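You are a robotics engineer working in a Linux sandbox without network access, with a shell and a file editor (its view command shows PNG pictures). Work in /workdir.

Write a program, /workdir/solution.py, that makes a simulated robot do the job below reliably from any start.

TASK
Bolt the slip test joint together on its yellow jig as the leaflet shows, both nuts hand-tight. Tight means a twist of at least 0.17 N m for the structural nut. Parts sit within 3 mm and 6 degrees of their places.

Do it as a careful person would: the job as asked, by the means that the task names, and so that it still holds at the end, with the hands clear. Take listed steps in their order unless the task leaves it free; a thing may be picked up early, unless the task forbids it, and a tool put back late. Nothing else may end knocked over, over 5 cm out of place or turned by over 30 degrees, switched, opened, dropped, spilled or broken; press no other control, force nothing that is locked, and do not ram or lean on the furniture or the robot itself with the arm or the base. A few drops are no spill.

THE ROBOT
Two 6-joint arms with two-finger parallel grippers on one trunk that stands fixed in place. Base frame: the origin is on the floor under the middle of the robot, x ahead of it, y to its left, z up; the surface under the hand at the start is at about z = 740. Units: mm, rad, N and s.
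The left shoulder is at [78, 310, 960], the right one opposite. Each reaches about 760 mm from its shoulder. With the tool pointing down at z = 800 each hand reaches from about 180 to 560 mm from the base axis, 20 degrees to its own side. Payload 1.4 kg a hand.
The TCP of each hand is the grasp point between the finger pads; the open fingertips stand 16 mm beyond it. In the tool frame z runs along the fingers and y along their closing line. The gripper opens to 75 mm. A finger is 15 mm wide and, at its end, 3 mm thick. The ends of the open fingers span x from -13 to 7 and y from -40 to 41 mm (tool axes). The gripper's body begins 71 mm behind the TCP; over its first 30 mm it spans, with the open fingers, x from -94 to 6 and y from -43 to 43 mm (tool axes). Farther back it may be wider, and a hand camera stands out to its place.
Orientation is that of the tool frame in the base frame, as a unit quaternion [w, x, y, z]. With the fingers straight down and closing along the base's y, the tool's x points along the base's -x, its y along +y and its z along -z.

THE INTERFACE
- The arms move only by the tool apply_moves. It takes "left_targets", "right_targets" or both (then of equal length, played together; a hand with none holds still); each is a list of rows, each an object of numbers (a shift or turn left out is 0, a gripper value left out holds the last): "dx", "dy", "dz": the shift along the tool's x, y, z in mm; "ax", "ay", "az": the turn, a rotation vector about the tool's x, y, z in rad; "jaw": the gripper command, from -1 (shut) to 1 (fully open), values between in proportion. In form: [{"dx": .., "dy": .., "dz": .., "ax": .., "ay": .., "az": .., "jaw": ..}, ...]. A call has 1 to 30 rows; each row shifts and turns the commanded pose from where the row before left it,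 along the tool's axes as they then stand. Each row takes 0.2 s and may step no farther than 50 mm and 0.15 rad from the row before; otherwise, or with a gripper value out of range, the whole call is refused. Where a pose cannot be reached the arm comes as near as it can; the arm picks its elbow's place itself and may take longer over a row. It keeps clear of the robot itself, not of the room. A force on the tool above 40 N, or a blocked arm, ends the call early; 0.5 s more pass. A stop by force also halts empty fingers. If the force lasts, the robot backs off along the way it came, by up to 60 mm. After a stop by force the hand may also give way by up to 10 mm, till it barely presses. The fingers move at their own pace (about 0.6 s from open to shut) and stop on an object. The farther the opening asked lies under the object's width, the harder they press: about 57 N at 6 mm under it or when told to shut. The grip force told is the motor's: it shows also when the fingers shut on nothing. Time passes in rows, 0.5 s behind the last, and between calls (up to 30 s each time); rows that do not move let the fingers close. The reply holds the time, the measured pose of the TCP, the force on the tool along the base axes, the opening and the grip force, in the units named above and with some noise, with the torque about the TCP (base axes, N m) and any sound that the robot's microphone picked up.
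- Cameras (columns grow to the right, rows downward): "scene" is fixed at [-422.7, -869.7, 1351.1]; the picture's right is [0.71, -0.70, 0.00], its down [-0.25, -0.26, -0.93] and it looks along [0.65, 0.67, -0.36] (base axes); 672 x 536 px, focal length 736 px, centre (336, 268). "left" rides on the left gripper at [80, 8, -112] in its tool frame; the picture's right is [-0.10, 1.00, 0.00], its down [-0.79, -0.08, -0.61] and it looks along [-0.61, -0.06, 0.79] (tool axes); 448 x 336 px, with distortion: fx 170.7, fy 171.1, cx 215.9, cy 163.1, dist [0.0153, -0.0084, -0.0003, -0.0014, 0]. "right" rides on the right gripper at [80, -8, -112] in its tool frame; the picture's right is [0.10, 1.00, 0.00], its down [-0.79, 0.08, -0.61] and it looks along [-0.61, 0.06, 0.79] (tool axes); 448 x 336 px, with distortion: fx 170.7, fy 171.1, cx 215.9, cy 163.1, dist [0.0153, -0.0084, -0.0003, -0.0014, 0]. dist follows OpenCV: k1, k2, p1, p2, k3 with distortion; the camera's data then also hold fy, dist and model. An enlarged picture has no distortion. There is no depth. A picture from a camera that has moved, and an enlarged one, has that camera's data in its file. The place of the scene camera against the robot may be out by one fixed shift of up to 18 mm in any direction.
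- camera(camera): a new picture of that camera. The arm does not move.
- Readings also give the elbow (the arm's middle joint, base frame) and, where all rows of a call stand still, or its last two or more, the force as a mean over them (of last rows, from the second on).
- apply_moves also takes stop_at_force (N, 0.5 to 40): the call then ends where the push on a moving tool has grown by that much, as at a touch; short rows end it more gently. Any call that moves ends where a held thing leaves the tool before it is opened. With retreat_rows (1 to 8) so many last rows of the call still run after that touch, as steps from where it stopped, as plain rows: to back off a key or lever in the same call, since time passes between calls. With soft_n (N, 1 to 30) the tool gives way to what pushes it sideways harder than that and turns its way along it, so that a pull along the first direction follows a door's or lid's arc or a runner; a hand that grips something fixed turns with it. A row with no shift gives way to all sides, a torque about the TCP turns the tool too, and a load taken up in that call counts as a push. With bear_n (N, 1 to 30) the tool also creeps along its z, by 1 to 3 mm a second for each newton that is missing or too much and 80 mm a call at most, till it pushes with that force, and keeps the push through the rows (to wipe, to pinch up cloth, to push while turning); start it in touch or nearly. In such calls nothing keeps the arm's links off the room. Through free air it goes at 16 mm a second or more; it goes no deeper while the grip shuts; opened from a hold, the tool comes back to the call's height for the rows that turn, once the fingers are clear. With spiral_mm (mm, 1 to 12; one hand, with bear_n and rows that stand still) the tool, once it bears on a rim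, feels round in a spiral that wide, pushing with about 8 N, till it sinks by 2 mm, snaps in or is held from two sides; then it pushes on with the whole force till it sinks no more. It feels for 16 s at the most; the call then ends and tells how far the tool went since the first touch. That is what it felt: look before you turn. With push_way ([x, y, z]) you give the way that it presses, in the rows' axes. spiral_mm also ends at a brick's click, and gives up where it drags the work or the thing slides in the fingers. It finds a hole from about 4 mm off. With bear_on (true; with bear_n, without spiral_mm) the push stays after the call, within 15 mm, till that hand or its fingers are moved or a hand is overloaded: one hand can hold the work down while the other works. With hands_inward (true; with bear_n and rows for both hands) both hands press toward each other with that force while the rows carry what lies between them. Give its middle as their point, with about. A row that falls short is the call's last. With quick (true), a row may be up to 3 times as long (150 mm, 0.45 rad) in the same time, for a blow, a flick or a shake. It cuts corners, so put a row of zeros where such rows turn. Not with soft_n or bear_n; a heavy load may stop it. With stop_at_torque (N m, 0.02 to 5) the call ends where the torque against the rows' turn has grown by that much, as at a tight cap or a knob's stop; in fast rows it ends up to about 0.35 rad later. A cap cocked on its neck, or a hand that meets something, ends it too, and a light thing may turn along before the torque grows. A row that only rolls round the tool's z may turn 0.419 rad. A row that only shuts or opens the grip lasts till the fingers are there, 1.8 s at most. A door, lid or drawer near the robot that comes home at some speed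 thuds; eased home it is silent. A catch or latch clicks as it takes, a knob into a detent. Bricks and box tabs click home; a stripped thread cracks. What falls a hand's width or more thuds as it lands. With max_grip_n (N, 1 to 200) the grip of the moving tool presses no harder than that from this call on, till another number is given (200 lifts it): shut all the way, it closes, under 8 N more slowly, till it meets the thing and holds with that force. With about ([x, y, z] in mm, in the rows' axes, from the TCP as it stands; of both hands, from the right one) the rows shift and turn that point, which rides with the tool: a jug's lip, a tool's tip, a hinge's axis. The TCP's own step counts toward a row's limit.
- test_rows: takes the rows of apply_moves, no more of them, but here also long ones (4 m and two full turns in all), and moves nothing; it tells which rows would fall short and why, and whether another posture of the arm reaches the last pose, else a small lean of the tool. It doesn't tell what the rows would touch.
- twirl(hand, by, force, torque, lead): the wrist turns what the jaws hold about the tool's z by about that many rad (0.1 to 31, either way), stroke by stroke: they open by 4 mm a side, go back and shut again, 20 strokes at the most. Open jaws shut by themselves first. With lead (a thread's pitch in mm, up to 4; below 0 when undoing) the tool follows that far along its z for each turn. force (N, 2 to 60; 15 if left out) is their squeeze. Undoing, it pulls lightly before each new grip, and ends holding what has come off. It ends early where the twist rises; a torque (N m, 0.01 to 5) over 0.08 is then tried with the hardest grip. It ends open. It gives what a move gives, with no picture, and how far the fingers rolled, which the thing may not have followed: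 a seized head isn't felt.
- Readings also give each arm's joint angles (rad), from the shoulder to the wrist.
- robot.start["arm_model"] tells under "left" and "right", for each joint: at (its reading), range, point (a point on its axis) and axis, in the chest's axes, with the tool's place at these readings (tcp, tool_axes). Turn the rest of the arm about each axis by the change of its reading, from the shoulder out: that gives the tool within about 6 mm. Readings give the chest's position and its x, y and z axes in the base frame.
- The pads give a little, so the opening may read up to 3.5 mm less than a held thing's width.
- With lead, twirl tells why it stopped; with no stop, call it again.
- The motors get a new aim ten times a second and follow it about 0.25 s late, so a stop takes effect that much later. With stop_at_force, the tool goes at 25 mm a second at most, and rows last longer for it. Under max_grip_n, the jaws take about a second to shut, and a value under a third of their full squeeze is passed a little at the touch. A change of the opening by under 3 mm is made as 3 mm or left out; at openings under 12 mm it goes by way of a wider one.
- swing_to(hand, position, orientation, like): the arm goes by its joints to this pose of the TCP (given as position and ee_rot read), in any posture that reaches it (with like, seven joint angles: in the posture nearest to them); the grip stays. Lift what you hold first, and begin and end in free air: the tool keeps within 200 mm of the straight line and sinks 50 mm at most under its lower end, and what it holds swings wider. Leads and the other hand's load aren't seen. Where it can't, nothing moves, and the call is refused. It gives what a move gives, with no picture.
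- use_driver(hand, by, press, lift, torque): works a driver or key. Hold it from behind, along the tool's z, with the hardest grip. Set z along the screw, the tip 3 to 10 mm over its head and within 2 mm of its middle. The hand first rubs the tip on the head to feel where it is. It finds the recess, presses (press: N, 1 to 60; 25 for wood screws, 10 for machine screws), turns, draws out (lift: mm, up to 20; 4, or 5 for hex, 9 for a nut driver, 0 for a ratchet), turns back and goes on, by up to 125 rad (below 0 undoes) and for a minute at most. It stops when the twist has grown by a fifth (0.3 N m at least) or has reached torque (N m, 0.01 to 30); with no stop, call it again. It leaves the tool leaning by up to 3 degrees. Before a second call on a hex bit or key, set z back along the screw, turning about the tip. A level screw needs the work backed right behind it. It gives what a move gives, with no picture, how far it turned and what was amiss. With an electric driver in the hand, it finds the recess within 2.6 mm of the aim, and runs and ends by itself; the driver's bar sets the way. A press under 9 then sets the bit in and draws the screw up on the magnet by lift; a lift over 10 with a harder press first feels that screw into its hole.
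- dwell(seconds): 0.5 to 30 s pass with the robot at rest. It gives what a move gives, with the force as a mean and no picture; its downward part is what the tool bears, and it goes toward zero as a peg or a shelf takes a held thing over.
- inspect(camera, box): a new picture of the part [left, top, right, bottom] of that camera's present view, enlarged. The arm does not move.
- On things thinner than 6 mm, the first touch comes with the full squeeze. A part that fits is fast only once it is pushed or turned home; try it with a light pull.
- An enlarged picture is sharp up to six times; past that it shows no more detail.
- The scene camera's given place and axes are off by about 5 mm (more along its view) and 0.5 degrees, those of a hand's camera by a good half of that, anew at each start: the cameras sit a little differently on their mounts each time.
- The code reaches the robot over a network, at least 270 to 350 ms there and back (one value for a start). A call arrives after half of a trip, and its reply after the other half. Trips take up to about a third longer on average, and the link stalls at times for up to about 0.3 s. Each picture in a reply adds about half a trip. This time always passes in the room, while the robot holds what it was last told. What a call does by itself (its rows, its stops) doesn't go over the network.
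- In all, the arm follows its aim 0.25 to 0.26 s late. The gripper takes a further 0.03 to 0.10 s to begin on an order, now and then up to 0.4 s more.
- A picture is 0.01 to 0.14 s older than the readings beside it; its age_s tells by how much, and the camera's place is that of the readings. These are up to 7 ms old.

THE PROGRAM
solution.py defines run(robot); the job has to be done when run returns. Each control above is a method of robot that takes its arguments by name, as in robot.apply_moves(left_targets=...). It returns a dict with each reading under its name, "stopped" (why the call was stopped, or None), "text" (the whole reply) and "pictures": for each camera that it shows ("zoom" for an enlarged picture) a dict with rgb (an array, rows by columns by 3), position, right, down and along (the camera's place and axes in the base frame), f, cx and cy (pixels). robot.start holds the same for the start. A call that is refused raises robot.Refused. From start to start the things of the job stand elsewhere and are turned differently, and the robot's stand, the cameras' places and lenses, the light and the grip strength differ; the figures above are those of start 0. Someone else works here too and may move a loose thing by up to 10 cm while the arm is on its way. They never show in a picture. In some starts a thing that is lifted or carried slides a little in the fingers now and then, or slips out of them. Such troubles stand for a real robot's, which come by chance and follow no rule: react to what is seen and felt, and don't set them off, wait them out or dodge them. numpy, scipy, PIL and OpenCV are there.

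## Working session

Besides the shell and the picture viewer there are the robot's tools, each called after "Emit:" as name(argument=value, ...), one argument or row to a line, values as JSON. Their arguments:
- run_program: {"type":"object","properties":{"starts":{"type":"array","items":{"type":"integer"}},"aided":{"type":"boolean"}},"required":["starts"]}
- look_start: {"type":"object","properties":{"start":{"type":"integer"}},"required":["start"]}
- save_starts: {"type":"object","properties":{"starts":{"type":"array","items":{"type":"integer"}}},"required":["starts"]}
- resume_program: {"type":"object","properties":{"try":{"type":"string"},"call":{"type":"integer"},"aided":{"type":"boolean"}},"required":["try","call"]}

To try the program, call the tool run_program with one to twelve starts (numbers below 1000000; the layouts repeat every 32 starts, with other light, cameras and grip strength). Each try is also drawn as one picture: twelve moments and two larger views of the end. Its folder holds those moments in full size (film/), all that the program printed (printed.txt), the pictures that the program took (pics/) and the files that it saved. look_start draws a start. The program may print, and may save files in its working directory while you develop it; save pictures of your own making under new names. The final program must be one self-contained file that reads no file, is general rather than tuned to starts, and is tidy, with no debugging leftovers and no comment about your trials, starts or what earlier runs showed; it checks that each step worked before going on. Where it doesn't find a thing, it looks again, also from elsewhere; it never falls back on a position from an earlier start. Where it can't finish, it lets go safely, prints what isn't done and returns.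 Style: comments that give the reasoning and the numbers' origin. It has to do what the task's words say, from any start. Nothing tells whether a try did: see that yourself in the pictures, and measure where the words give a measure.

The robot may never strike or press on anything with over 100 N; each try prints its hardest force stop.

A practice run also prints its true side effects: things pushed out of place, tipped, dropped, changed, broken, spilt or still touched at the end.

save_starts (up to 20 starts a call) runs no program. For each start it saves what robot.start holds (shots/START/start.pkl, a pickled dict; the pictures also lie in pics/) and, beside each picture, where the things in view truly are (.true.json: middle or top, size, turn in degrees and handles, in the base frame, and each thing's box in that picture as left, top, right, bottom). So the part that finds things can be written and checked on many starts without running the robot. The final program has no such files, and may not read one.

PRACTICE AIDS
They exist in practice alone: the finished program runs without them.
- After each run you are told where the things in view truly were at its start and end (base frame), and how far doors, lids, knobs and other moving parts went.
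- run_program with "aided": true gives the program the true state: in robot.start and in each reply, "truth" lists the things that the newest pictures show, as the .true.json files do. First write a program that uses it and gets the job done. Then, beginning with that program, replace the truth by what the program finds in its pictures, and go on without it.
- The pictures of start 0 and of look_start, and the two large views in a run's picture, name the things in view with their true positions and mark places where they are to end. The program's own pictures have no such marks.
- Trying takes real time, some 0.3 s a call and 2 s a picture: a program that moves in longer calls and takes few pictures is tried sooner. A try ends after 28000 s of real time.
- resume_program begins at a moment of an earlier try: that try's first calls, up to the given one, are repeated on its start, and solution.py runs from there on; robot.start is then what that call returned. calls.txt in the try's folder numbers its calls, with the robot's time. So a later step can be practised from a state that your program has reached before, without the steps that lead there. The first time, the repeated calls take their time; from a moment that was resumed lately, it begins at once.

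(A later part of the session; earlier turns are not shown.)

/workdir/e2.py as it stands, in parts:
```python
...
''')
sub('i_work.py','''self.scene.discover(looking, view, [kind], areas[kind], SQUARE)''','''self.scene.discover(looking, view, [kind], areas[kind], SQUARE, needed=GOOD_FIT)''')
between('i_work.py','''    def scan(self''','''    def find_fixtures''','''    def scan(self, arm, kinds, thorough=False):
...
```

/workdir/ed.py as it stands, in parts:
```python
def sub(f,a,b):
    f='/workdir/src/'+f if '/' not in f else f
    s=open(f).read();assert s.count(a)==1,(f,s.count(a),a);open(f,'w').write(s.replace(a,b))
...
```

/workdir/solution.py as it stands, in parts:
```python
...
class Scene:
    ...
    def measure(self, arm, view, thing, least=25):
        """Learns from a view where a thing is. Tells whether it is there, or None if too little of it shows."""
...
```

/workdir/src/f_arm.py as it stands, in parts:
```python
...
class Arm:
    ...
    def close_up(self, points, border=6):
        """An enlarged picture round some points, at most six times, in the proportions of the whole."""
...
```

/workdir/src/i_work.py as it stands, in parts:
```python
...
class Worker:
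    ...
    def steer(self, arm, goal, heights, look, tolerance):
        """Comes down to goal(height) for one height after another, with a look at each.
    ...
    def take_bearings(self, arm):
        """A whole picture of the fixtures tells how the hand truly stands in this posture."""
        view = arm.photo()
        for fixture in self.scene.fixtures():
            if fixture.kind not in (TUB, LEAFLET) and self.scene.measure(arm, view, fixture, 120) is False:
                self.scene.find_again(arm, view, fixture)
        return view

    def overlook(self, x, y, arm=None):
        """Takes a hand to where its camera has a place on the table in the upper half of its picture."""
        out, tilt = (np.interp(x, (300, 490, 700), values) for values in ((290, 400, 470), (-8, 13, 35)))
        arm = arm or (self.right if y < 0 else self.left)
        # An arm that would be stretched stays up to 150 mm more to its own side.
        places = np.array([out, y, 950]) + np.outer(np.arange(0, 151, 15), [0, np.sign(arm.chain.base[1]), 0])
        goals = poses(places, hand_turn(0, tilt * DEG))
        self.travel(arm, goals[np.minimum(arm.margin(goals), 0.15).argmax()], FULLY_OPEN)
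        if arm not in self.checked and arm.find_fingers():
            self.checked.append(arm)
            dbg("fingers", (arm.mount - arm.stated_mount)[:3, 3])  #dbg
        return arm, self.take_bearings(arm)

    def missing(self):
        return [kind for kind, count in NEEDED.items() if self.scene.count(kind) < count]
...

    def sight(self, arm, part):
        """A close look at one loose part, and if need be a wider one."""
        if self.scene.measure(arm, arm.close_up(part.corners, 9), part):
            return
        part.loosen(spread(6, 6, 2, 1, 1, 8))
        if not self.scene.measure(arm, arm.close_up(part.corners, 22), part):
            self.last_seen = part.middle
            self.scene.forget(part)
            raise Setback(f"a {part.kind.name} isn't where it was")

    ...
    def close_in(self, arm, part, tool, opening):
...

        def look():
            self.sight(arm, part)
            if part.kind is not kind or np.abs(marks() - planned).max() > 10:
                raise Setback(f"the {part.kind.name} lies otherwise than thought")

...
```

Emit:
run_program(
  starts=[352,357,361,364,370,374,376,381],
  aided=true,
)

```text
start 352: the program ran to its end; ended at 1678 s after 985 calls; force stops 0; side effects: none; picture: runs/025_start352/film.png
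truly, at the start (base frame, mm): cover plate middle [425.0, 186.0, 761.0], turned -91.0 degrees; cover plate middle [505.0, 184.0, 761.0], turned -91.0 degrees; pull plate middle [585.0, 183.0, 763.0], turned 89.0 degrees; pull plate middle [665.0, 182.0, 763.0], turned -91.0 degrees; structural bolt middle [360.0, -270.0, 768.0], turned 103.0 degrees; hardened washer middle [483.0, -232.0, 760.0], turned -94.0 degrees; hardened washer middle [553.0, -236.0, 760.0], turned -94.0 degrees; structural bolt middle [722.0, -269.0, 750.0], turned 84.0 degrees; hardened washer middle [479.0, -302.0, 760.0], turned -94.0 degrees; hardened washer middle [548.0, -306.0, 760.0], turned -94.0 degrees; structural nut middle [494.0, -373.0, 754.0], turned -94.0 degrees; structural nut middle [539.0, -373.0, 754.0], turned -68.0 degrees; plate board middle [545.0, 184.0, 749.0], turned -91.0 degrees; slip joint jig middle [550.0, -50.0, 762.0], turned -90.0 degrees; blue t-shirt middle [611.0, -534.0, 790.0], its own corners (two of the hem, then the upper outer ends) [[653.0, -438.0, 746.0], [635.0, -468.0, 745.0], [571.0, -437.0, 774.0], [585.0, -439.0, 748.0]], the middle of its top edge [590.0, -590.0, 825.0], 12% lying open; laundry tub middle [605.0, -538.0, 780.0], turned -90.0 degrees
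truly, at the end (base frame, mm): cover plate middle [551.0, -50.0, 773.0], turned -90.0 degrees; cover plate middle [551.0, -51.0, 789.0], turned -90.0 degrees; pull plate middle [550.0, 13.0, 781.0], turned 90.0 degrees; pull plate middle [551.0, -112.0, 781.0], turned -90.0 degrees; structural bolt middle [550.0, -20.0, 784.0], turned 30.0 degrees; hardened washer middle [548.0, -64.0, 806.0], turned -162.0 degrees; structural bolt middle [550.0, -80.0, 784.0], turned 89.0 degrees; hardened washer middle [551.0, -20.0, 794.0], turned -37.0 degrees; structural nut middle [494.0, -373.0, 754.0], turned -94.0 degrees; structural nut middle [539.0, -373.0, 754.0], turned -68.0 degrees; yellow duster middle [503.0, 485.0, 756.0], its own corners [[500.0, 458.0, 740.0], [565.0, 422.0, 757.0], [562.0, 546.0, 711.0], [425.0, 505.0, 741.0]], 24% lying open; blue t-shirt middle [611.0, -534.0, 790.0], its own corners (two of the hem, then the upper outer ends) [[653.0, -438.0, 746.0], [635.0, -468.0, 745.0], [571.0, -437.0, 774.0], [585.0, -439.0, 748.0]], the middle of its top edge [590.0, -590.0, 825.0], 12% lying open; bolt board middle [568.0, -307.0, 750.0], turned -94.0 degrees; laundry tub middle [605.0, -538.0, 780.0], turned -90.0 degrees
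Stopped: no washer is to be seen. Not done: washer, nut, nut

start 357: the program ran to its end; ended at 755 s after 341 calls; force stops 0; side effects: none; picture: runs/025_start357/film.png
truly, at the start (base frame, mm): cover plate middle [427.0, 280.0, 761.0], turned -92.0 degrees; cover plate middle [507.0, 277.0, 761.0], turned -92.0 degrees; pull plate middle [587.0, 274.0, 763.0], turned 88.0 degrees; pull plate middle [667.0, 272.0, 763.0], turned -92.0 degrees; structural bolt middle [784.0, -279.0, 768.0], turned 150.0 degrees; hardened washer middle [461.0, -192.0, 760.0], turned -87.0 degrees; hardened washer middle [531.0, -189.0, 760.0], turned -87.0 degrees; structural bolt middle [649.0, -61.0, 768.0], turned 162.0 degrees; hardened washer middle [464.0, -262.0, 760.0], turned -87.0 degrees; hardened washer middle [534.0, -259.0, 760.0], turned -87.0 degrees; structural nut middle [488.0, -331.0, 754.0], turned -87.0 degrees; structural nut middle [578.0, -327.0, 754.0], turned -87.0 degrees; plate board middle [547.0, 276.0, 749.0], turned -92.0 degrees; slip joint jig middle [550.0, 0.0, 762.0], turned -90.0 degrees; blue t-shirt middle [611.0, -484.0, 790.0], its own corners (two of the hem, then the upper outer ends) [[653.0, -388.0, 746.0], [635.0, -418.0, 745.0], [571.0, -387.0, 774.0], [585.0, -389.0, 748.0]], the middle of its top edge [590.0, -540.0, 825.0], 12% lying open; laundry tub middle [605.0, -488.0, 780.0], turned -90.0 degrees
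truly, at the end (base frame, mm): 
Stopped: a washer isn't where it was. Not done: washer, washer, cover plate, pull plate, pull plate, cover plate, washer, washer, nut, nut

start 361: the program ran to its end; ended at 1090 s after 594 calls; force stops 0; side effects: none; picture: runs/025_start361/film.png
truly, at the start (base frame, mm): cover plate middle [429.0, 233.0, 761.0], turned -85.0 degrees; cover plate middle [509.0, 240.0, 761.0], turned -85.0 degrees; pull plate middle [589.0, 246.0, 763.0], turned 95.0 degrees; pull plate middle [668.0, 253.0, 763.0], turned -85.0 degrees; structural bolt middle [386.0, -224.0, 768.0], turned 49.0 degrees; hardened washer middle [470.0, -185.0, 760.0], turned -90.0 degrees; hardened washer middle [540.0, -185.0, 760.0], turned -90.0 degrees; structural bolt middle [641.0, -179.0, 776.0], turned 69.0 degrees; hardened washer middle [470.0, -255.0, 760.0], turned -90.0 degrees; hardened washer middle [540.0, -255.0, 760.0], turned -90.0 degrees; structural nut middle [490.0, -325.0, 754.0], turned -90.0 degrees; structural nut middle [572.0, -334.0, 754.0], turned -95.0 degrees; plate board middle [549.0, 243.0, 749.0], turned -85.0 degrees; slip joint jig middle [550.0, 0.0, 762.0], turned -90.0 degrees; blue t-shirt middle [611.0, -484.0, 790.0], its own corners (two of the hem, then the upper outer ends) [[653.0, -388.0, 746.0], [635.0, -418.0, 745.0], [571.0, -387.0, 774.0], [585.0, -389.0, 748.0]], the middle of its top edge [590.0, -540.0, 825.0], 12% lying open; laundry tub middle [605.0, -488.0, 780.0], turned -90.0 degrees
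truly, at the end (base frame, mm): cover plate middle [550.0, 0.0, 789.0], turned -90.0 degrees; cover plate middle [550.0, 1.0, 773.0], turned -90.0 degrees; pull plate middle [550.0, 63.0, 781.0], turned 90.0 degrees; pull plate middle [550.0, -63.0, 781.0], turned -90.0 degrees; structural bolt middle [550.0, -30.0, 784.0], turned 29.0 degrees; structural bolt middle [550.0, 30.0, 784.0], turned 90.0 degrees; hardened washer middle [550.0, 30.0, 794.0], turned -20.0 degrees; structural nut middle [490.0, -325.0, 754.0], turned -90.0 degrees; structural nut middle [572.0, -334.0, 754.0], turned -95.0 degrees; yellow duster middle [503.0, 535.0, 756.0], its own corners [[500.0, 508.0, 740.0], [565.0, 472.0, 757.0], [562.0, 596.0, 711.0], [425.0, 555.0, 741.0]], 24% lying open; blue t-shirt middle [611.0, -484.0, 790.0], its own corners (two of the hem, then the upper outer ends) [[653.0, -388.0, 746.0], [635.0, -418.0, 745.0], [571.0, -387.0, 774.0], [585.0, -389.0, 748.0]], the middle of its top edge [590.0, -540.0, 825.0], 12% lying open; laundry tub middle [605.0, -488.0, 780.0], turned -90.0 degrees; plate board middle [549.0, 243.0, 749.0], turned -85.0 degrees; bolt board middle [560.0, -255.0, 750.0], turned -90.0 degrees
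Stopped: no washer is to be seen. Not done: washer, nut, nut

start 364: the program ran to its end; ended at 791 s after 423 calls; force stops 0; side effects: none; picture: runs/025_start364/film.png
truly, at the start (base frame, mm): cover plate middle [440.0, 318.0, 761.0], turned -90.0 degrees; cover plate middle [520.0, 318.0, 761.0], turned -90.0 degrees; pull plate middle [600.0, 318.0, 763.0], turned 90.0 degrees; pull plate middle [680.0, 318.0, 763.0], turned -90.0 degrees; structural bolt middle [396.0, -277.0, 768.0], turned -112.0 degrees; hardened washer middle [481.0, -127.0, 760.0], turned -90.0 degrees; hardened washer middle [551.0, -127.0, 760.0], turned -90.0 degrees; structural bolt middle [416.0, -207.0, 768.0], turned 27.0 degrees; hardened washer middle [480.0, -197.0, 760.0], turned -90.0 degrees; hardened washer middle [550.0, -197.0, 760.0], turned -90.0 degrees; structural nut middle [500.0, -267.0, 754.0], turned -90.0 degrees; structural nut middle [590.0, -267.0, 754.0], turned -90.0 degrees; plate board middle [560.0, 318.0, 749.0], turned -90.0 degrees; slip joint jig middle [550.0, 50.0, 762.0], turned -90.0 degrees; blue t-shirt middle [611.0, -434.0, 790.0], its own corners (two of the hem, then the upper outer ends) [[653.0, -338.0, 746.0], [635.0, -368.0, 745.0], [571.0, -337.0, 774.0], [585.0, -339.0, 748.0]], the middle of its top edge [590.0, -490.0, 825.0], 12% lying open; laundry tub middle [605.0, -438.0, 780.0], turned -90.0 degrees
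truly, at the end (base frame, mm): cover plate middle [550.0, 51.0, 789.0], turned 90.0 degrees; cover plate middle [551.0, 51.0, 773.0], turned 90.0 degrees; pull plate middle [550.0, 113.0, 781.0], turned 90.0 degrees; pull plate middle [550.0, -11.0, 781.0], turned -90.0 degrees; structural bolt middle [550.0, 20.0, 784.0], turned -31.0 degrees; hardened washer middle [550.0, 80.0, 794.0], turned -61.0 degrees; structural bolt middle [550.0, 80.0, 784.0], turned 29.0 degrees; hardened washer middle [550.0, 20.0, 794.0], turned -104.0 degrees; structural nut middle [550.0, 20.0, 814.0], turned -103.0 degrees; structural nut middle [550.0, 80.0, 814.0], turned -78.0 degrees; yellow duster middle [503.0, 585.0, 756.0], its own corners [[500.0, 558.0, 740.0], [565.0, 522.0, 757.0], [562.0, 646.0, 711.0], [425.0, 605.0, 741.0]], 24% lying open; blue t-shirt middle [611.0, -434.0, 790.0], its own corners (two of the hem, then the upper outer ends) [[653.0, -338.0, 746.0], [635.0, -368.0, 745.0], [571.0, -337.0, 774.0], [585.0, -339.0, 748.0]], the middle of its top edge [590.0, -490.0, 825.0], 12% lying open; plate board middle [560.0, 318.0, 749.0], turned -90.0 degrees; laundry tub middle [605.0, -438.0, 780.0], turned -90.0 degrees

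start 370: the program ran to its end; ended at 1409 s after 658 calls; force stops 0; side effects: none; picture: runs/025_start370/film.png
truly, at the start (base frame, mm): cover plate middle [431.0, 273.0, 761.0], turned -94.0 degrees; cover plate middle [511.0, 268.0, 761.0], turned -94.0 degrees; pull plate middle [591.0, 262.0, 763.0], turned 86.0 degrees; pull plate middle [670.0, 257.0, 763.0], turned -94.0 degrees; structural bolt middle [665.0, -92.0, 768.0], turned -40.0 degrees; hardened washer middle [470.0, -185.0, 760.0], turned -90.0 degrees; hardened washer middle [540.0, -185.0, 760.0], turned -90.0 degrees; structural bolt middle [373.0, -283.0, 768.0], turned 127.0 degrees; hardened washer middle [470.0, -255.0, 760.0], turned -90.0 degrees; hardened washer middle [540.0, -255.0, 760.0], turned -90.0 degrees; structural nut middle [528.0, -311.0, 754.0], turned -77.0 degrees; structural nut middle [580.0, -325.0, 754.0], turned -90.0 degrees; slip joint jig middle [550.0, 0.0, 762.0], turned -90.0 degrees; blue t-shirt middle [611.0, -484.0, 790.0], its own corners (two of the hem, then the upper outer ends) [[653.0, -388.0, 746.0], [635.0, -418.0, 745.0], [571.0, -387.0, 774.0], [585.0, -389.0, 748.0]], the middle of its top edge [590.0, -540.0, 825.0], 12% lying open; plate board middle [551.0, 265.0, 749.0], turned -94.0 degrees; laundry tub middle [605.0, -488.0, 780.0], turned -90.0 degrees
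truly, at the end (base frame, mm): cover plate middle [551.0, 0.0, 789.0], turned 90.0 degrees; cover plate middle [550.0, 1.0, 773.0], turned 90.0 degrees; pull plate middle [550.0, 63.0, 781.0], turned 90.0 degrees; pull plate middle [550.0, -62.0, 781.0], turned -90.0 degrees; structural bolt middle [550.0, -30.0, 784.0], turned -30.0 degrees; hardened washer middle [551.0, 30.0, 794.0], turned 39.0 degrees; structural bolt middle [550.0, 30.0, 784.0], turned 149.0 degrees; hardened washer middle [551.0, -30.0, 794.0], turned -84.0 degrees; structural nut middle [550.0, 30.0, 814.0], turned -93.0 degrees; structural nut middle [698.0, -25.0, 746.0], turned -26.0 degrees; blue t-shirt middle [611.0, -484.0, 790.0], its own corners (two of the hem, then the upper outer ends) [[653.0, -388.0, 746.0], [635.0, -418.0, 745.0], [571.0, -387.0, 774.0], [585.0, -389.0, 748.0]], the middle of its top edge [590.0, -540.0, 825.0], 12% lying open; laundry tub middle [605.0, -488.0, 780.0], turned -90.0 degrees; plate board middle [551.0, 265.0, 749.0], turned -94.0 degrees; bolt board middle [560.0, -255.0, 750.0], turned -90.0 degrees
Stopped: no nut is within reach. Not done: nut

start 374: the program ran to its end; ended at 898 s after 475 calls; force stops 0; side effects: none; picture: runs/025_start374/film.png
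truly, at the start (base frame, mm): cover plate middle [433.0, 310.0, 761.0], turned -90.0 degrees; cover plate middle [513.0, 310.0, 761.0], turned -90.0 degrees; pull plate middle [593.0, 311.0, 763.0], turned 90.0 degrees; pull plate middle [673.0, 311.0, 763.0], turned -90.0 degrees; structural bolt middle [747.0, -245.0, 768.0], turned 18.0 degrees; hardened washer middle [470.0, -135.0, 760.0], turned -90.0 degrees; hardened washer middle [540.0, -135.0, 760.0], turned -90.0 degrees; structural bolt middle [655.0, -277.0, 776.0], turned -167.0 degrees; hardened washer middle [470.0, -205.0, 760.0], turned -90.0 degrees; hardened washer middle [540.0, -205.0, 760.0], turned -90.0 degrees; structural nut middle [491.0, -284.0, 754.0], turned 134.0 degrees; structural nut middle [580.0, -275.0, 754.0], turned -90.0 degrees; yellow duster middle [503.0, 585.0, 756.0], its own corners [[500.0, 558.0, 740.0], [565.0, 522.0, 757.0], [562.0, 646.0, 711.0], [425.0, 605.0, 741.0]], 24% lying open; blue t-shirt middle [611.0, -434.0, 790.0], its own corners (two of the hem, then the upper outer ends) [[653.0, -338.0, 746.0], [635.0, -368.0, 745.0], [571.0, -337.0, 774.0], [585.0, -339.0, 748.0]], the middle of its top edge [590.0, -490.0, 825.0], 12% lying open; laundry tub middle [605.0, -438.0, 780.0], turned -90.0 degrees; plate board middle [553.0, 310.0, 749.0], turned -90.0 degrees
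truly, at the end (base frame, mm): cover plate middle [550.0, 51.0, 789.0], turned 90.0 degrees; cover plate middle [551.0, 50.0, 773.0], turned -91.0 degrees; pull plate middle [550.0, 113.0, 781.0], turned 90.0 degrees; pull plate middle [551.0, -12.0, 781.0], turned -90.0 degrees; structural bolt middle [550.0, 20.0, 784.0], turned -152.0 degrees; hardened washer middle [551.0, 80.0, 794.0], turned -91.0 degrees; structural bolt middle [550.0, 80.0, 784.0], turned -90.0 degrees; hardened washer middle [550.0, 20.0, 794.0], turned 27.0 degrees; structural nut middle [550.0, 20.0, 814.0], turned -147.0 degrees; structural nut middle [550.0, 80.0, 814.0], turned -119.0 degrees; yellow duster middle [503.0, 585.0, 756.0], its own corners [[500.0, 558.0, 740.0], [565.0, 522.0, 757.0], [562.0, 646.0, 711.0], [425.0, 605.0, 741.0]], 24% lying open; blue t-shirt middle [611.0, -434.0, 790.0], its own corners (two of the hem, then the upper outer ends) [[653.0, -338.0, 746.0], [635.0, -368.0, 745.0], [571.0, -337.0, 774.0], [585.0, -339.0, 748.0]], the middle of its top edge [590.0, -490.0, 825.0], 12% lying open; plate board middle [552.0, 310.0, 749.0], turned -90.0 degrees; laundry tub middle [605.0, -438.0, 780.0], turned -90.0 degrees

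start 376: the program ran to its end; ended at 1293 s after 650 calls; force stops 0; side effects: none; picture: runs/025_start376/film.png
truly, at the start (base frame, mm): cover plate middle [433.0, 181.0, 761.0], turned -90.0 degrees; cover plate middle [513.0, 181.0, 761.0], turned -90.0 degrees; pull plate middle [593.0, 181.0, 763.0], turned 90.0 degrees; pull plate middle [673.0, 181.0, 763.0], turned -90.0 degrees; structural bolt middle [464.0, -409.0, 776.0], turned -99.0 degrees; hardened washer middle [484.0, -274.0, 760.0], turned -94.0 degrees; hardened washer middle [554.0, -279.0, 760.0], turned -94.0 degrees; structural bolt middle [731.0, -396.0, 750.0], turned 95.0 degrees; hardened washer middle [479.0, -344.0, 760.0], turned -94.0 degrees; hardened washer middle [549.0, -348.0, 760.0], turned -94.0 degrees; structural nut middle [543.0, -426.0, 754.0], turned 0.0 degrees; structural nut middle [585.0, -421.0, 754.0], turned -94.0 degrees; yellow duster middle [503.0, 435.0, 756.0], its own corners [[500.0, 408.0, 740.0], [565.0, 372.0, 757.0], [562.0, 496.0, 711.0], [425.0, 455.0, 741.0]], 24% lying open; bolt board middle [569.0, -350.0, 750.0], turned -94.0 degrees; blue t-shirt middle [611.0, -584.0, 790.0], its own corners (two of the hem, then the upper outer ends) [[653.0, -488.0, 746.0], [635.0, -518.0, 745.0], [571.0, -487.0, 774.0], [585.0, -489.0, 748.0]], the middle of its top edge [590.0, -640.0, 825.0], 12% lying open; laundry tub middle [605.0, -588.0, 780.0], turned -90.0 degrees
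truly, at the end (base frame, mm): cover plate middle [550.0, -99.0, 773.0], turned -89.0 degrees; cover plate middle [551.0, -100.0, 789.0], turned -90.0 degrees; pull plate middle [551.0, -37.0, 781.0], turned 91.0 degrees; pull plate middle [550.0, -163.0, 781.0], turned -90.0 degrees; structural bolt middle [550.0, -70.0, 784.0], turned 149.0 degrees; hardened washer middle [550.0, -130.0, 794.0], turned -74.0 degrees; structural bolt middle [550.0, -130.0, 784.0], turned 89.0 degrees; hardened washer middle [550.0, -70.0, 794.0], turned -150.0 degrees; structural nut middle [550.0, -70.0, 814.0], turned 66.0 degrees; structural nut middle [550.0, -130.0, 814.0], turned -129.0 degrees; yellow duster middle [503.0, 435.0, 756.0], its own corners [[500.0, 408.0, 740.0], [565.0, 372.0, 757.0], [562.0, 496.0, 711.0], [425.0, 455.0, 741.0]], 24% lying open; bolt board middle [569.0, -350.0, 750.0], turned -94.0 degrees; blue t-shirt middle [611.0, -584.0, 790.0], its own corners (two of the hem, then the upper outer ends) [[653.0, -488.0, 746.0], [635.0, -518.0, 745.0], [571.0, -487.0, 774.0], [585.0, -489.0, 748.0]], the middle of its top edge [590.0, -640.0, 825.0], 12% lying open; laundry tub middle [605.0, -588.0, 780.0], turned -90.0 degrees

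start 381: the program ran to its end; ended at 2104 s after 643 calls; force stops 0; side effects: none; picture: runs/025_start381/film.png
truly, at the start (base frame, mm): cover plate middle [428.0, 280.0, 761.0], turned -86.0 degrees; cover plate middle [508.0, 285.0, 761.0], turned -86.0 degrees; pull plate middle [588.0, 289.0, 763.0], turned 94.0 degrees; pull plate middle [668.0, 294.0, 763.0], turned -86.0 degrees; structural bolt middle [657.0, 121.0, 768.0], turned 81.0 degrees; hardened washer middle [482.0, -173.0, 760.0], turned -93.0 degrees; hardened washer middle [552.0, -176.0, 760.0], turned -93.0 degrees; structural bolt middle [649.0, -332.0, 776.0], turned 19.0 degrees; hardened washer middle [479.0, -243.0, 760.0], turned -93.0 degrees; hardened washer middle [549.0, -246.0, 760.0], turned -93.0 degrees; structural nut middle [496.0, -314.0, 754.0], turned -93.0 degrees; structural nut middle [539.0, -323.0, 754.0], turned 24.0 degrees; yellow duster middle [503.0, 535.0, 756.0], its own corners [[500.0, 508.0, 740.0], [565.0, 472.0, 757.0], [562.0, 596.0, 711.0], [425.0, 555.0, 741.0]], 24% lying open; blue t-shirt middle [611.0, -484.0, 790.0], its own corners (two of the hem, then the upper outer ends) [[653.0, -388.0, 746.0], [635.0, -418.0, 745.0], [571.0, -387.0, 774.0], [585.0, -389.0, 748.0]], the middle of its top edge [590.0, -540.0, 825.0], 12% lying open; laundry tub middle [605.0, -488.0, 780.0], turned -90.0 degrees; plate board middle [548.0, 287.0, 749.0], turned -86.0 degrees
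truly, at the end (base frame, mm): cover plate middle [428.0, 280.0, 761.0], turned -86.0 degrees; cover plate middle [508.0, 285.0, 761.0], turned -86.0 degrees; pull plate middle [588.0, 289.0, 763.0], turned 94.0 degrees; pull plate middle [668.0, 294.0, 763.0], turned -86.0 degrees; structural bolt middle [551.0, 30.0, 784.0], turned 90.0 degrees; hardened washer middle [482.0, -173.0, 760.0], turned -93.0 degrees; hardened washer middle [552.0, -176.0, 760.0], turned -93.0 degrees; structural bolt middle [676.0, -11.0, 750.0], turned -63.0 degrees; hardened washer middle [479.0, -243.0, 760.0], turned -93.0 degrees; hardened washer middle [549.0, -246.0, 760.0], turned -93.0 degrees; structural nut middle [496.0, -314.0, 754.0], turned -93.0 degrees; structural nut middle [539.0, -323.0, 754.0], turned 24.0 degrees; yellow duster middle [503.0, 535.0, 756.0], its own corners [[500.0, 508.0, 740.0], [565.0, 472.0, 757.0], [562.0, 596.0, 711.0], [425.0, 555.0, 741.0]], 24% lying open; blue t-shirt middle [611.0, -484.0, 790.0], its own corners (two of the hem, then the upper outer ends) [[653.0, -388.0, 746.0], [635.0, -418.0, 745.0], [571.0, -387.0, 774.0], [585.0, -389.0, 748.0]], the middle of its top edge [590.0, -540.0, 825.0], 12% lying open; plate board middle [548.0, 287.0, 749.0], turned -86.0 degrees; laundry tub middle [605.0, -488.0, 780.0], turned -90.0 degrees
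Stopped: no bolt is to be seen. Not done: bolt, washer, washer, cover plate, pull plate, pull plate, cover plate, washer, washer, nut, nut
```

```bash
cd /workdir; for s in 352 357 361 370 381; do echo == $s; grep "DROPPED\|SETBACK\|STOPPED\|  new\|shove\|closer" runs/025_start$s/dbg.txt | sed -n '/DROPPED/,$p' | cut -c1-130 | awk '{k=$3" "$4" "$5; if(k==p){c++; if(c>2) next} else c=0; p=k; print}' | tail -22; done
```

```text
== 352
514 1006.9 SETBACK dropped
544 1053.0   new washer q 0.68 [668.2, -244.76, 758.48] 0.01 30.74 fallen
568 1090.7 SETBACK no washer is within reach
594 1122.9   new washer q 0.72 [705.26, 155.4, 751.4] -0.05 32.31 fallen
594 1122.9 SETBACK no washer is within reach
620 1156.0   closer washer 0.63 [669.75, -240.67, 754.06] fallen
621 1156.0   closer washer 0.53 [695.54, 143.01, 766.99] fallen
622 1156.0   closer washer 0.53 [706.39, 156.36, 756.62] fallen
721 1301.3   closer washer 0.58 [544.4, -72.47, 808.68] fallen
726 1308.8   new washer q 0.85 [620.98, -10.34, 751.14] 0.0 40.05 fallen
726 1308.8 SETBACK no washer is within reach
753 1348.8   closer washer 0.62 [669.66, -236.03, 754.07] fallen
754 1348.8   closer washer 0.45 [707.79, 156.23, 758.49] fallen
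790 1402.5   new washer q 0.8 [620.2, -30.52, 751.12] -0.06 40.4 fallen
790 1402.5 SETBACK no washer is within reach
816 1441.5   new washer q 0.68 [705.67, 155.1, 751.19] -0.05 32.33 fallen
816 1441.5 SETBACK no washer is within reach
842 1475.0   closer washer 0.58 [692.71, 141.7, 763.84] fallen
843 1475.0   closer washer 0.38 [703.33, 162.62, 756.68] fallen
926 1592.1   closer washer 0.65 [704.99, 160.08, 756.28] fallen
978 1664.2   closer washer 0.44 [716.58, 186.78, 745.95] fallen
983 1671.5 STOPPED Traceback (most recent call last):
== 357
187  402.1 SETBACK a washer isn't where it was
194  420.6   new washer q 0.78 [545.89, -83.63, 757.86] 0.0 0.0 
204  442.2 SETBACK a washer isn't where it was
211  460.5   new washer q 0.74 [545.95, -83.75, 757.84] 0.0 0.0 
223  484.6 SETBACK a washer isn't where it was
230  503.4   new washer q 0.7 [545.99, -83.7, 757.8] 0.0 0.0 
242  528.1 SETBACK a washer isn't where it was
249  546.3   new washer q 0.66 [546.01, -83.78, 757.79] 0.0 0.0 
261  570.6 SETBACK a washer isn't where it was
268  589.2   new washer q 0.61 [546.17, -83.67, 757.79] 0.0 0.0 
278  611.8 SETBACK a washer isn't where it was
288  629.7   closer washer 0.57 [545.63, -83.81, 758.34] fallen
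288  629.7   new washer q 0.56 [545.8, -84.02, 757.9] -0.0 0.05 fallen
298  655.2 SETBACK a washer isn't where it was
308  673.2   closer washer 0.54 [546.1, -83.69, 757.76] 
308  673.2   new washer q 0.52 [545.91, -83.89, 757.77] 0.0 0.02 
316  695.9 SETBACK a washer isn't where it was
326  714.3   closer washer 0.49 [546.47, -83.7, 757.33] fallen
332  721.2   closer washer 0.59 [546.83, -84.12, 756.74] fallen
332  721.2   new washer q 0.58 [544.3, -83.43, 759.49] -0.0 0.21 fallen
338  741.3 SETBACK a washer isn't where it was
338  741.3 STOPPED Traceback (most recent call last):
== 361
 75  144.0   closer bolt 0.41 [517.35, -352.1, 753.86] fallen
 76  144.0   closer bolt 0.4 [464.93, -69.13, 758.57] fallen
 83  180.2   closer bolt 0.42 [485.47, -70.04, 742.81] fallen
 84  180.2   closer bolt 0.41 [481.28, -64.4, 762.22] fallen
 85  180.2   closer bolt 0.38 [567.82, -162.07, 749.86] fallen
 92  210.5   closer bolt 0.43 [482.15, -66.73, 767.59] fallen
 92  210.5   new bolt q 0.58 [481.73, -65.34, 758.19] -75.03 115.26 fallen
149  333.6 DROPPED washer [549.1, 11.48, 853.6]
149  333.6 SETBACK dropped
163  355.4   new washer q 0.72 [563.75, -151.85, 754.22] 0.26 58.91 fallen
168  374.5 SETBACK a washer isn't where it was
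196  426.6   new washer q 0.68 [563.65, -139.05, 754.58] -0.15 53.4 fallen
327  664.0 DROPPED pull plate [499.22, -33.34, 849.45]
327  664.0 SETBACK dropped
333  678.6   new pull plate q 0.94 [470.61, 1.18, 744.96] 0.0 0.04 
333  678.6 shove pull plate [470.61, 1.18, 744.96] lean 0.04 cost 0.18 left -39/19 [-100.0, 0.0, -0.0]
342  704.7   shoved miss [-12.8, 4.7, -0.1, 0.9, 2.7, -0.2] F [5.8, -2.3, 1.5]
346  710.7   new pull plate q 0.87 [408.1, 6.75, 744.97] 36.01 0.04 
426  857.3 SETBACK no washer is within reach
443  875.6   closer washer 0.61 [564.67, -43.12, 797.52] fallen
557 1034.3   closer washer 0.55 [565.84, 52.47, 796.29] fallen
592 1082.4 STOPPED Traceback (most recent call last):
== 370
606 1262.3   closer nut 0.64 [647.78, -205.13, 756.69] fallen
607 1262.3   closer nut 0.63 [649.71, -173.32, 755.14] fallen
608 1262.3   closer nut 0.59 [513.73, -106.91, 774.6] fallen
614 1279.5   closer nut 0.53 [531.5, -253.8, 762.29] fallen
615 1279.5   closer nut 0.52 [533.1, -186.53, 762.71] fallen
616 1279.5   closer nut 0.48 [465.99, -255.27, 760.42] fallen
621 1302.9   new nut q 0.69 [647.14, -171.36, 757.27] -0.88 37.81 fallen
621 1302.9 SETBACK no nut is within reach
627 1317.4   closer nut 0.63 [512.46, -107.63, 774.71] fallen
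628 1317.4   closer nut 0.51 [532.42, -183.46, 761.91] fallen
629 1317.4   closer nut 0.51 [528.89, -252.68, 764.31] fallen
635 1334.1   closer nut 0.51 [465.77, -186.64, 760.75] fallen
637 1334.1   closer nut 0.5 [529.36, -255.68, 763.55] fallen
643 1356.2   closer nut 0.61 [648.03, -170.78, 756.34] fallen
644 1356.2   closer nut 0.56 [588.73, 314.33, 759.34] fallen
645 1356.2   closer nut 0.54 [506.54, -123.24, 767.86] fallen
650 1379.1   new nut q 0.75 [698.17, -23.64, 746.46] 0.0 0.0 
650 1379.1 SETBACK no nut is within reach
656 1389.4   closer nut 0.48 [526.03, 149.12, 752.5] fallen
656 1389.4   new nut q 0.64 [540.12, 147.68, 751.91] 59.24 88.23 fallen
656 1389.4 SETBACK no nut is within reach
656 1389.4 STOPPED Traceback (most recent call last):
== 381
580 1904.0   closer bolt 0.61 [580.73, 26.89, 762.16] fallen
581 1904.0   closer bolt 0.45 [676.83, -10.03, 750.21] fallen
582 1904.0   closer bolt 0.41 [694.14, -52.53, 754.67] fallen
588 1938.2   closer bolt 0.46 [675.55, -10.82, 750.3] 
589 1938.2   closer bolt 0.38 [699.13, -47.14, 750.84] fallen
596 1975.4   closer bolt 0.53 [702.75, -33.57, 744.27] fallen
597 1975.4   closer bolt 0.44 [675.59, -9.57, 750.16] 
603 2001.7   closer bolt 0.47 [392.27, 223.33, 749.93] fallen
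604 2001.7   closer bolt 0.43 [386.32, 332.3, 748.51] fallen
610 2017.9   closer bolt 0.56 [678.04, -10.44, 748.64] fallen
611 2017.9   closer bolt 0.54 [690.23, -45.82, 755.89] fallen
612 2017.9   closer bolt 0.42 [700.89, -9.17, 747.25] fallen
618 2040.7   closer bolt 0.58 [675.47, -9.06, 750.21] 
619 2040.7   closer bolt 0.55 [703.0, -43.58, 744.33] fallen
620 2040.7   closer bolt 0.43 [699.13, -10.56, 749.85] fallen
631 2069.5   closer bolt 0.59 [676.84, -9.83, 749.22] fallen
632 2069.5   closer bolt 0.42 [703.47, 216.88, 755.5] fallen
633 2069.5   closer bolt 0.39 [668.31, 1.83, 768.09] fallen
639 2085.4   closer bolt 0.58 [676.49, -9.51, 749.21] fallen
640 2085.4   closer bolt 0.57 [700.67, -46.34, 744.95] fallen
641 2085.4   closer bolt 0.4 [595.74, 203.38, 757.31] fallen
641 2085.4 STOPPED Traceback (most recent call last):
```

```bash
cd /workdir && grep -n "DROPPED" runs/025_start*/dbg.txt | cut -c1-120; awk '$1>=194 && $1<=204' runs/025_start357/dbg.txt | grep -v "cand\|measure \(jig\|tray\|rack\)" | cut -c1-150; awk '$1>=618 && $1<=618' runs/025_start381/dbg.txt | cut -c1-150 | tail -12
```

```text
runs/025_start352/dbg.txt:172: 40   95.6 DROPPED bolt [546.85, -50.27, 830.59]
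runs/025_start352/dbg.txt:382:167  344.9 DROPPED washer [548.64, -39.55, 845.23]
runs/025_start352/dbg.txt:1086:514 1006.9 DROPPED washer [550.84, -46.5, 854.25]
runs/025_start357/dbg.txt:160: 38   94.5 DROPPED bolt [594.15, -21.33, 821.66]
runs/025_start357/dbg.txt:310:143  294.3 DROPPED washer [550.9, -24.3, 855.56]
runs/025_start361/dbg.txt:206: 62  133.1 DROPPED bolt [542.23, -36.46, 825.3]
runs/025_start361/dbg.txt:412:149  333.6 DROPPED washer [549.1, 11.48, 853.6]
runs/025_start361/dbg.txt:812:327  664.0 DROPPED pull plate [499.22, -33.34, 849.45]
runs/025_start364/dbg.txt:220: 84  176.8 DROPPED washer [539.81, 58.89, 854.06]
runs/025_start364/dbg.txt:319:144  287.3 DROPPED washer [558.0, -25.18, 841.85]
runs/025_start364/dbg.txt:709:349  664.8 DROPPED washer [548.79, -31.84, 841.53]
runs/025_start370/dbg.txt:160: 40   96.0 DROPPED bolt [549.47, 6.4, 832.3]
runs/025_start370/dbg.txt:675:323  655.0 DROPPED washer [550.03, 26.23, 846.71]
runs/025_start370/dbg.txt:791:395  792.4 DROPPED washer [540.82, -72.81, 840.92]
runs/025_start370/dbg.txt:872:448  873.7 DROPPED nut [568.43, -6.12, 847.61]
runs/025_start374/dbg.txt:231: 84  180.5 DROPPED bolt [526.75, 31.25, 828.79]
runs/025_start374/dbg.txt:603:290  556.6 DROPPED cover plate [488.64, 51.48, 844.26]
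runs/025_start374/dbg.txt:765:372  699.7 DROPPED washer [550.01, 13.02, 846.46]
runs/025_start374/dbg.txt:846:422  788.8 DROPPED nut [559.94, 59.63, 848.9]
runs/025_start376/dbg.txt:163: 40   99.8 DROPPED bolt [549.94, -89.08, 833.1]
runs/025_start376/dbg.txt:512:264  565.9 DROPPED cover plate [494.03, -99.08, 843.04]
runs/025_start376/dbg.txt:769:387  823.4 DROPPED pull plate [505.23, -161.1, 846.48]
runs/025_start376/dbg.txt:917:462  950.1 DROPPED washer [550.12, -91.95, 853.17]
runs/025_start376/dbg.txt:1151:577 1144.0 DROPPED nut [563.99, -124.76, 844.62]
runs/025_start381/dbg.txt:231: 44  130.3 DROPPED bolt [557.08, 12.2, 832.02]
194  420.6    measure washer q 0.89 n 86 [-0.2, 0.4, -0.2, -0.0, 0.0, 0.0] chi 0.11
194  420.6   new washer q 0.78 [545.89, -83.63, 757.86] 0.0 0.0 
194  420.6 take washer [545.89, -83.63, 757.86] left cost 11.96 ht -90/48 skew [0.0, 0.0] 
194  420.6  travel right [270.0, -450.0, 1000.0] [0, 0, 0, 0, 100, 100]
195  429.0  travel left [545.89, -50.2, 831.4] [0, 0, 0, 0, 100, 100]
199  437.2    measure washer q 0.56 n 89 [0.0, 0.0, -0.0, -0.0, -0.0, 0.0] chi 0.11
201  440.4    measure washer q 0.66 n 42 [-0.2, 0.2, 1.1, 0.0, -0.0, 0.0] chi 1.5
201  440.4   at 16.0 miss [0.1, -0.6, -0.2, 0.1, -0.0, 0.6] lead [-0.7, -0.5, 0.7, -0.2, 0.1, -0.3] F [2.3, -0.5, 2.0]
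203  442.2    measure washer q 0.74 n 24 [-0.5, -0.8, -0.6, 0.0, 0.0, 0.0] chi 1.1
204  442.2    measure washer q 0.73 n 23 [-0.6, 0.3, -0.3, 0.1, 0.0, 0.0] chi 0.21
204  442.2 SETBACK a washer isn't where it was
618 2040.7   closer bolt 0.58 [675.47, -9.06, 750.21] 
618 2040.7    cand bolt 0.66 284 [674.95, -9.63, 749.58] 95.35 
618 2040.7    cand bolt 0.28 199 [670.37, -7.37, 750.68] 95.13 
618 2040.7    cand bolt 0.53 284 [674.55, -9.32, 749.85] 95.32 
```

```bash
cd /workdir && python - <<'E'
from ed import *
sub('i_work.py','''    def sight(self, arm, part):
        """A close look at one loose part, and if need be a wider one."""
        if self.scene.measure(arm, arm.close_up(part.corners, 9), part):
            return
''','''    def sight(self, arm, part, just_seen=False):
        """A close look at one loose part, and if need be a wider one. A part just seen may be hidden by now."""
        seen = self.scene.measure(arm, arm.close_up(part.corners, 9), part)
        if seen or (seen is None and just_seen):
            return
''')
sub('i_work.py','''        def look():
            self.sight(arm, part)
            if part.kind''','''        def look(again=True):
            self.sight(arm, part, again)
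            if part.kind''')
sub('i_work.py','''        self.take_bearings(arm)
        look()
        self.steer(arm, lambda height''','''        self.take_bearings(arm)
        look(again=False)
        self.steer(arm, lambda height''')
E
python build.py && python lint.py; python mock.py 5 2>&1 | tail -2; grep -n "shove" solution.py; cat src/a_geom.py | head -40; sed -n '/def send/,$p' src/f_arm.py | grep -v '#dbg'
```

```text
2427 lines
unused def run
5 done 12 time 1024 calls 440 pics 212 min margin 0.136 real 48
"""Bolts the slip test joint together on its jig in the leaflet's order, and turns both nuts hand-tight.

The hand cameras find things by their edges, and one Kalman filter keeps track of the things and of
the arms' errors. Each part is taken, looked at in the fingers, lowered in steps with a look at each,
and checked on its seat. A nut is done when it sits on its washer and its twist has been measured.
"""

from contextlib import suppress
from itertools import cycle, product

import cv2
import numpy as np
from scipy.linalg import block_diag
from scipy.spatial import ConvexHull
from scipy.spatial.transform import Rotation, Slerp

# ---------------------------------------------------------------------------
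# Rigid motions. A pose is a 4 x 4 matrix, lengths are mm, angles rad.
# ---------------------------------------------------------------------------

DEG = np.pi / 180
UP = np.array([0.0, 0.0, 1.0])


def unit(v):
    v = np.asarray(v, float)
    return v / np.maximum(np.linalg.norm(v, axis=-1, keepdims=True), 1e-9)


def rotation(vector):
    return Rotation.from_rotvec(vector).as_matrix()


def rotvec(matrix):
    return Rotation.from_matrix(matrix[:3, :3]).as_rotvec()


def pose(place=(0, 0, 0), turn=None):
    """The pose at a place; the turn is a matrix, or an angle about the vertical."""
    T = np.eye(4)
    def send(self, aims, opening=None, **options):
        """Plays one row for each aim."""
        for first in range(0, len(aims), 30):
            chain = [self.aim] + list(aims[first:first + 30])
            steps = [inverse(a) @ b for a, b in zip(chain, chain[1:])]
            rows = [dict(zip(ROW_KEYS, map(float, [*step[:3, 3], *rotvec(step)]))) for step in steps]
            if opening is not None:
                rows[0]["jaw"] = float(np.clip(2 * opening / FULLY_OPEN - 1, -1, 1))
            reply = self.robot.apply_moves(**{self.side + "_targets": rows}, **options)
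            self.note(reply)
            self.aim = chain[-1]
            reason = reply["stopped"] or next((key for key in reply if "out of reach" in key), None)
            if reason:
                # A stop sets the aim to the reading. Out of reach, the arm keeps the nearest aim that it has.
                self.aim = self.read if reply["stopped"] else shifted(self.read, self.lead[:3])
                raise Halted(reason) if reply["stopped"] else OutOfReach(reason)

    def aim_for(self, T):
        read = self.as_read(T)
        return self.chain.within_reach(twist(self.lead, read[:3, 3]) @ read)

    def follow(self, path, pace=1.0, opening=None, **options):
        """Goes along true poses. At full pace a row is 30 mm or 0.1 rad, less at both ends."""
        aims = np.array([self.aim] + [self.aim_for(T) for T in path[1:]])
        turns = Rotation.from_matrix(aims[:, :3, :3])
        effort = np.hypot(np.linalg.norm(np.diff(aims[:, :3, 3], axis=0), axis=1) / 30,
                          (turns[1:] * turns[:-1].inv()).magnitude() / 0.1) / pace
        effort = np.r_[0, np.cumsum(effort + 1e-6)]
        count = int(np.ceil(effort[-1])) + (2 if effort[-1] > 2 else 0)
        strides = np.minimum(np.minimum(np.arange(count) + 1, count - np.arange(count)), 3)
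        marks = np.minimum(np.cumsum(strides) / strides.sum(), 1) * effort[-1]
        places = np.column_stack([np.interp(marks, effort, aims[:, k, 3]) for k in range(3)])
        self.send(poses(places, Slerp(effort, turns)(marks).as_matrix()), opening, **options)

    def glide(self, *goals, pace=1.0, **options):
        """Goes straight from one true pose to the next."""
        ends = [self.wanted, *goals]
        self.follow(np.concatenate([ends[:1]] + [straight(a, b)[1:] for a, b in zip(ends, goals)]), pace, **options)

    def miss(self, goal):
        now = self.pose
        return untwist(goal @ inverse(now), now[:3, 3])

    def trim(self, gain=0.7):
        """Friction and sag leave the hand some millimetres off its aim; the next aims make up for that.

        Each stop also scatters by most of a millimetre, so one alone isn't fully trusted.
        """
        trail = untwist(self.aim @ inverse(self.read), self.read[:3, 3])
        self.lead = np.clip(self.lead + gain * (trail - self.lead), -LONGEST_LEAD, LONGEST_LEAD)

    def set_opening(self, opening):
        place = self.aim[:3, 3]
        try:
            self.send([self.aim], opening)
        except OutOfReach:
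            # A hand that its load turns 3 degrees off its aim counts as out of reach, yet the fingers do move.
            self.aim = pose(place, self.read[:3, :3])

    def twist_about(self, axis):
        """The torque (N m) on the hand about the upright through a point."""
        return (self.torque + np.cross(self.pose[:3, 3] - axis, self.force) / 1000)[2]

    def has_slipped(self):
        """Whether the fingers have closed on nothing. A hexagon may turn from its corners to its flats, 4 mm less."""
        return self.opening < self.width - 7.5

    # -- seeing ---------------------------------------------------------------------------------

    def bodies(self, tool):
        return [(fingers_cover(self.opening), tool)] + ([(self.held.shape, tool @ self.in_hand)] if self.held else [])

    def photo(self, box=None):
        if box is None:
            picture = self.robot.camera(camera=self.side)["pictures"][self.side]
        else:
            picture = self.robot.inspect(camera=self.side, box=[float(v) for v in box])["pictures"]["zoom"]
        view = View(picture)
        view.read = view.camera @ inverse(self.stated_mount)
        self.note_pose(view.read)
        keep = self.nearness(self.posture)
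        self.belief.fade(self.play, keep, (1 - keep ** 2) * PLAY)
        self.play_posture = self.posture
        return self.place(view)

    def place(self, view):
        """Puts a view's camera where it is now believed to have been."""
        view.tool = self.corrected(view.read)
        view.camera = view.tool @ self.mount
        return view

    def close_up(self, points, border=6):
        """An enlarged picture round some points, at most six times, in the proportions of the whole."""
        self.wide.camera = self.pose @ self.mount
        size = self.wide.size
        pixels = np.clip(self.wide.pixels(points)[0], 0, size)
        share = np.clip(((np.ptp(pixels, axis=0) + 2 * border) / size).max(), 1 / 6, 0.99)
        half = size * share / 2
        middle = np.clip((pixels.min(0) + pixels.max(0)) / 2, half + 0.5, size - half - 0.5)
        return self.photo([*(middle - half), *(middle + half)])

    def find_fingers(self):
        """The camera sits some millimetres off its stated place; the open fingers show by how much."""
        tips = np.vstack([finger_rings(self.opening, side)[:2, 0] for side in (1, -1)])
        view = self.close_up(apply(self.pose, tips), 12)
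        view.camera = self.mount
        result = fit([view], [(fingers_shape(self.opening), np.eye(4))], [], np.zeros(3), self.mount_doubt)
        if result.quality > 0.4:
            self.mount, self.mount_doubt = inverse(result.motion) @ self.mount, result.covariance
        return result.quality > 0.4

    def find_held(self, view, cover):
        """Fits the held part. A greater slip is believed only where it fits clearly better."""
        tool = self.place(view).tool
        T, pivot = tool @ self.in_hand, apply(tool, [0, 0, 10])
        turn = block_diag(tool[:3, :3], tool[:3, :3])
        spin = np.r_[0, 0, 0, T[:3, 2]] * (4 * DEG if self.held.alike == 6 else 0)
        cover = cover + [(fingers_cover(self.opening), tool)]
        # So near the camera blur hardly matters, but a nut's chamfers make it look smaller than it is.
        noise = self.held.range_doubt(view, T) * (1 if self.held is NUT else 0.1)
        needed = 0
        for (shift, slide), content in zip(SLIPS, (0.8, 0.55, 0)):
            doubt = turn @ shift @ turn.T + spread(0, 0, slide, 0, 0, 0) + np.outer(spin, spin)
            result = fit([view], [(self.held.shape, T)], cover, pivot, doubt + noise)
            better = result.quality > GOOD_FIT and result.count > 25 and result.evidence > needed
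            if better:
                step = doubt @ np.linalg.solve(doubt + noise, untwist(result.motion, pivot))
                self.in_hand = inverse(tool) @ twist(step, pivot) @ T
                needed = result.evidence + 0.07 * result.count
            if needed and result.quality > content:
                break
        return needed > 0
```

```bash
cd /workdir && cp solution.py final_v8.py && rm -rf src_v8a && cp -r src src_v8
```

```text
(no output)
```

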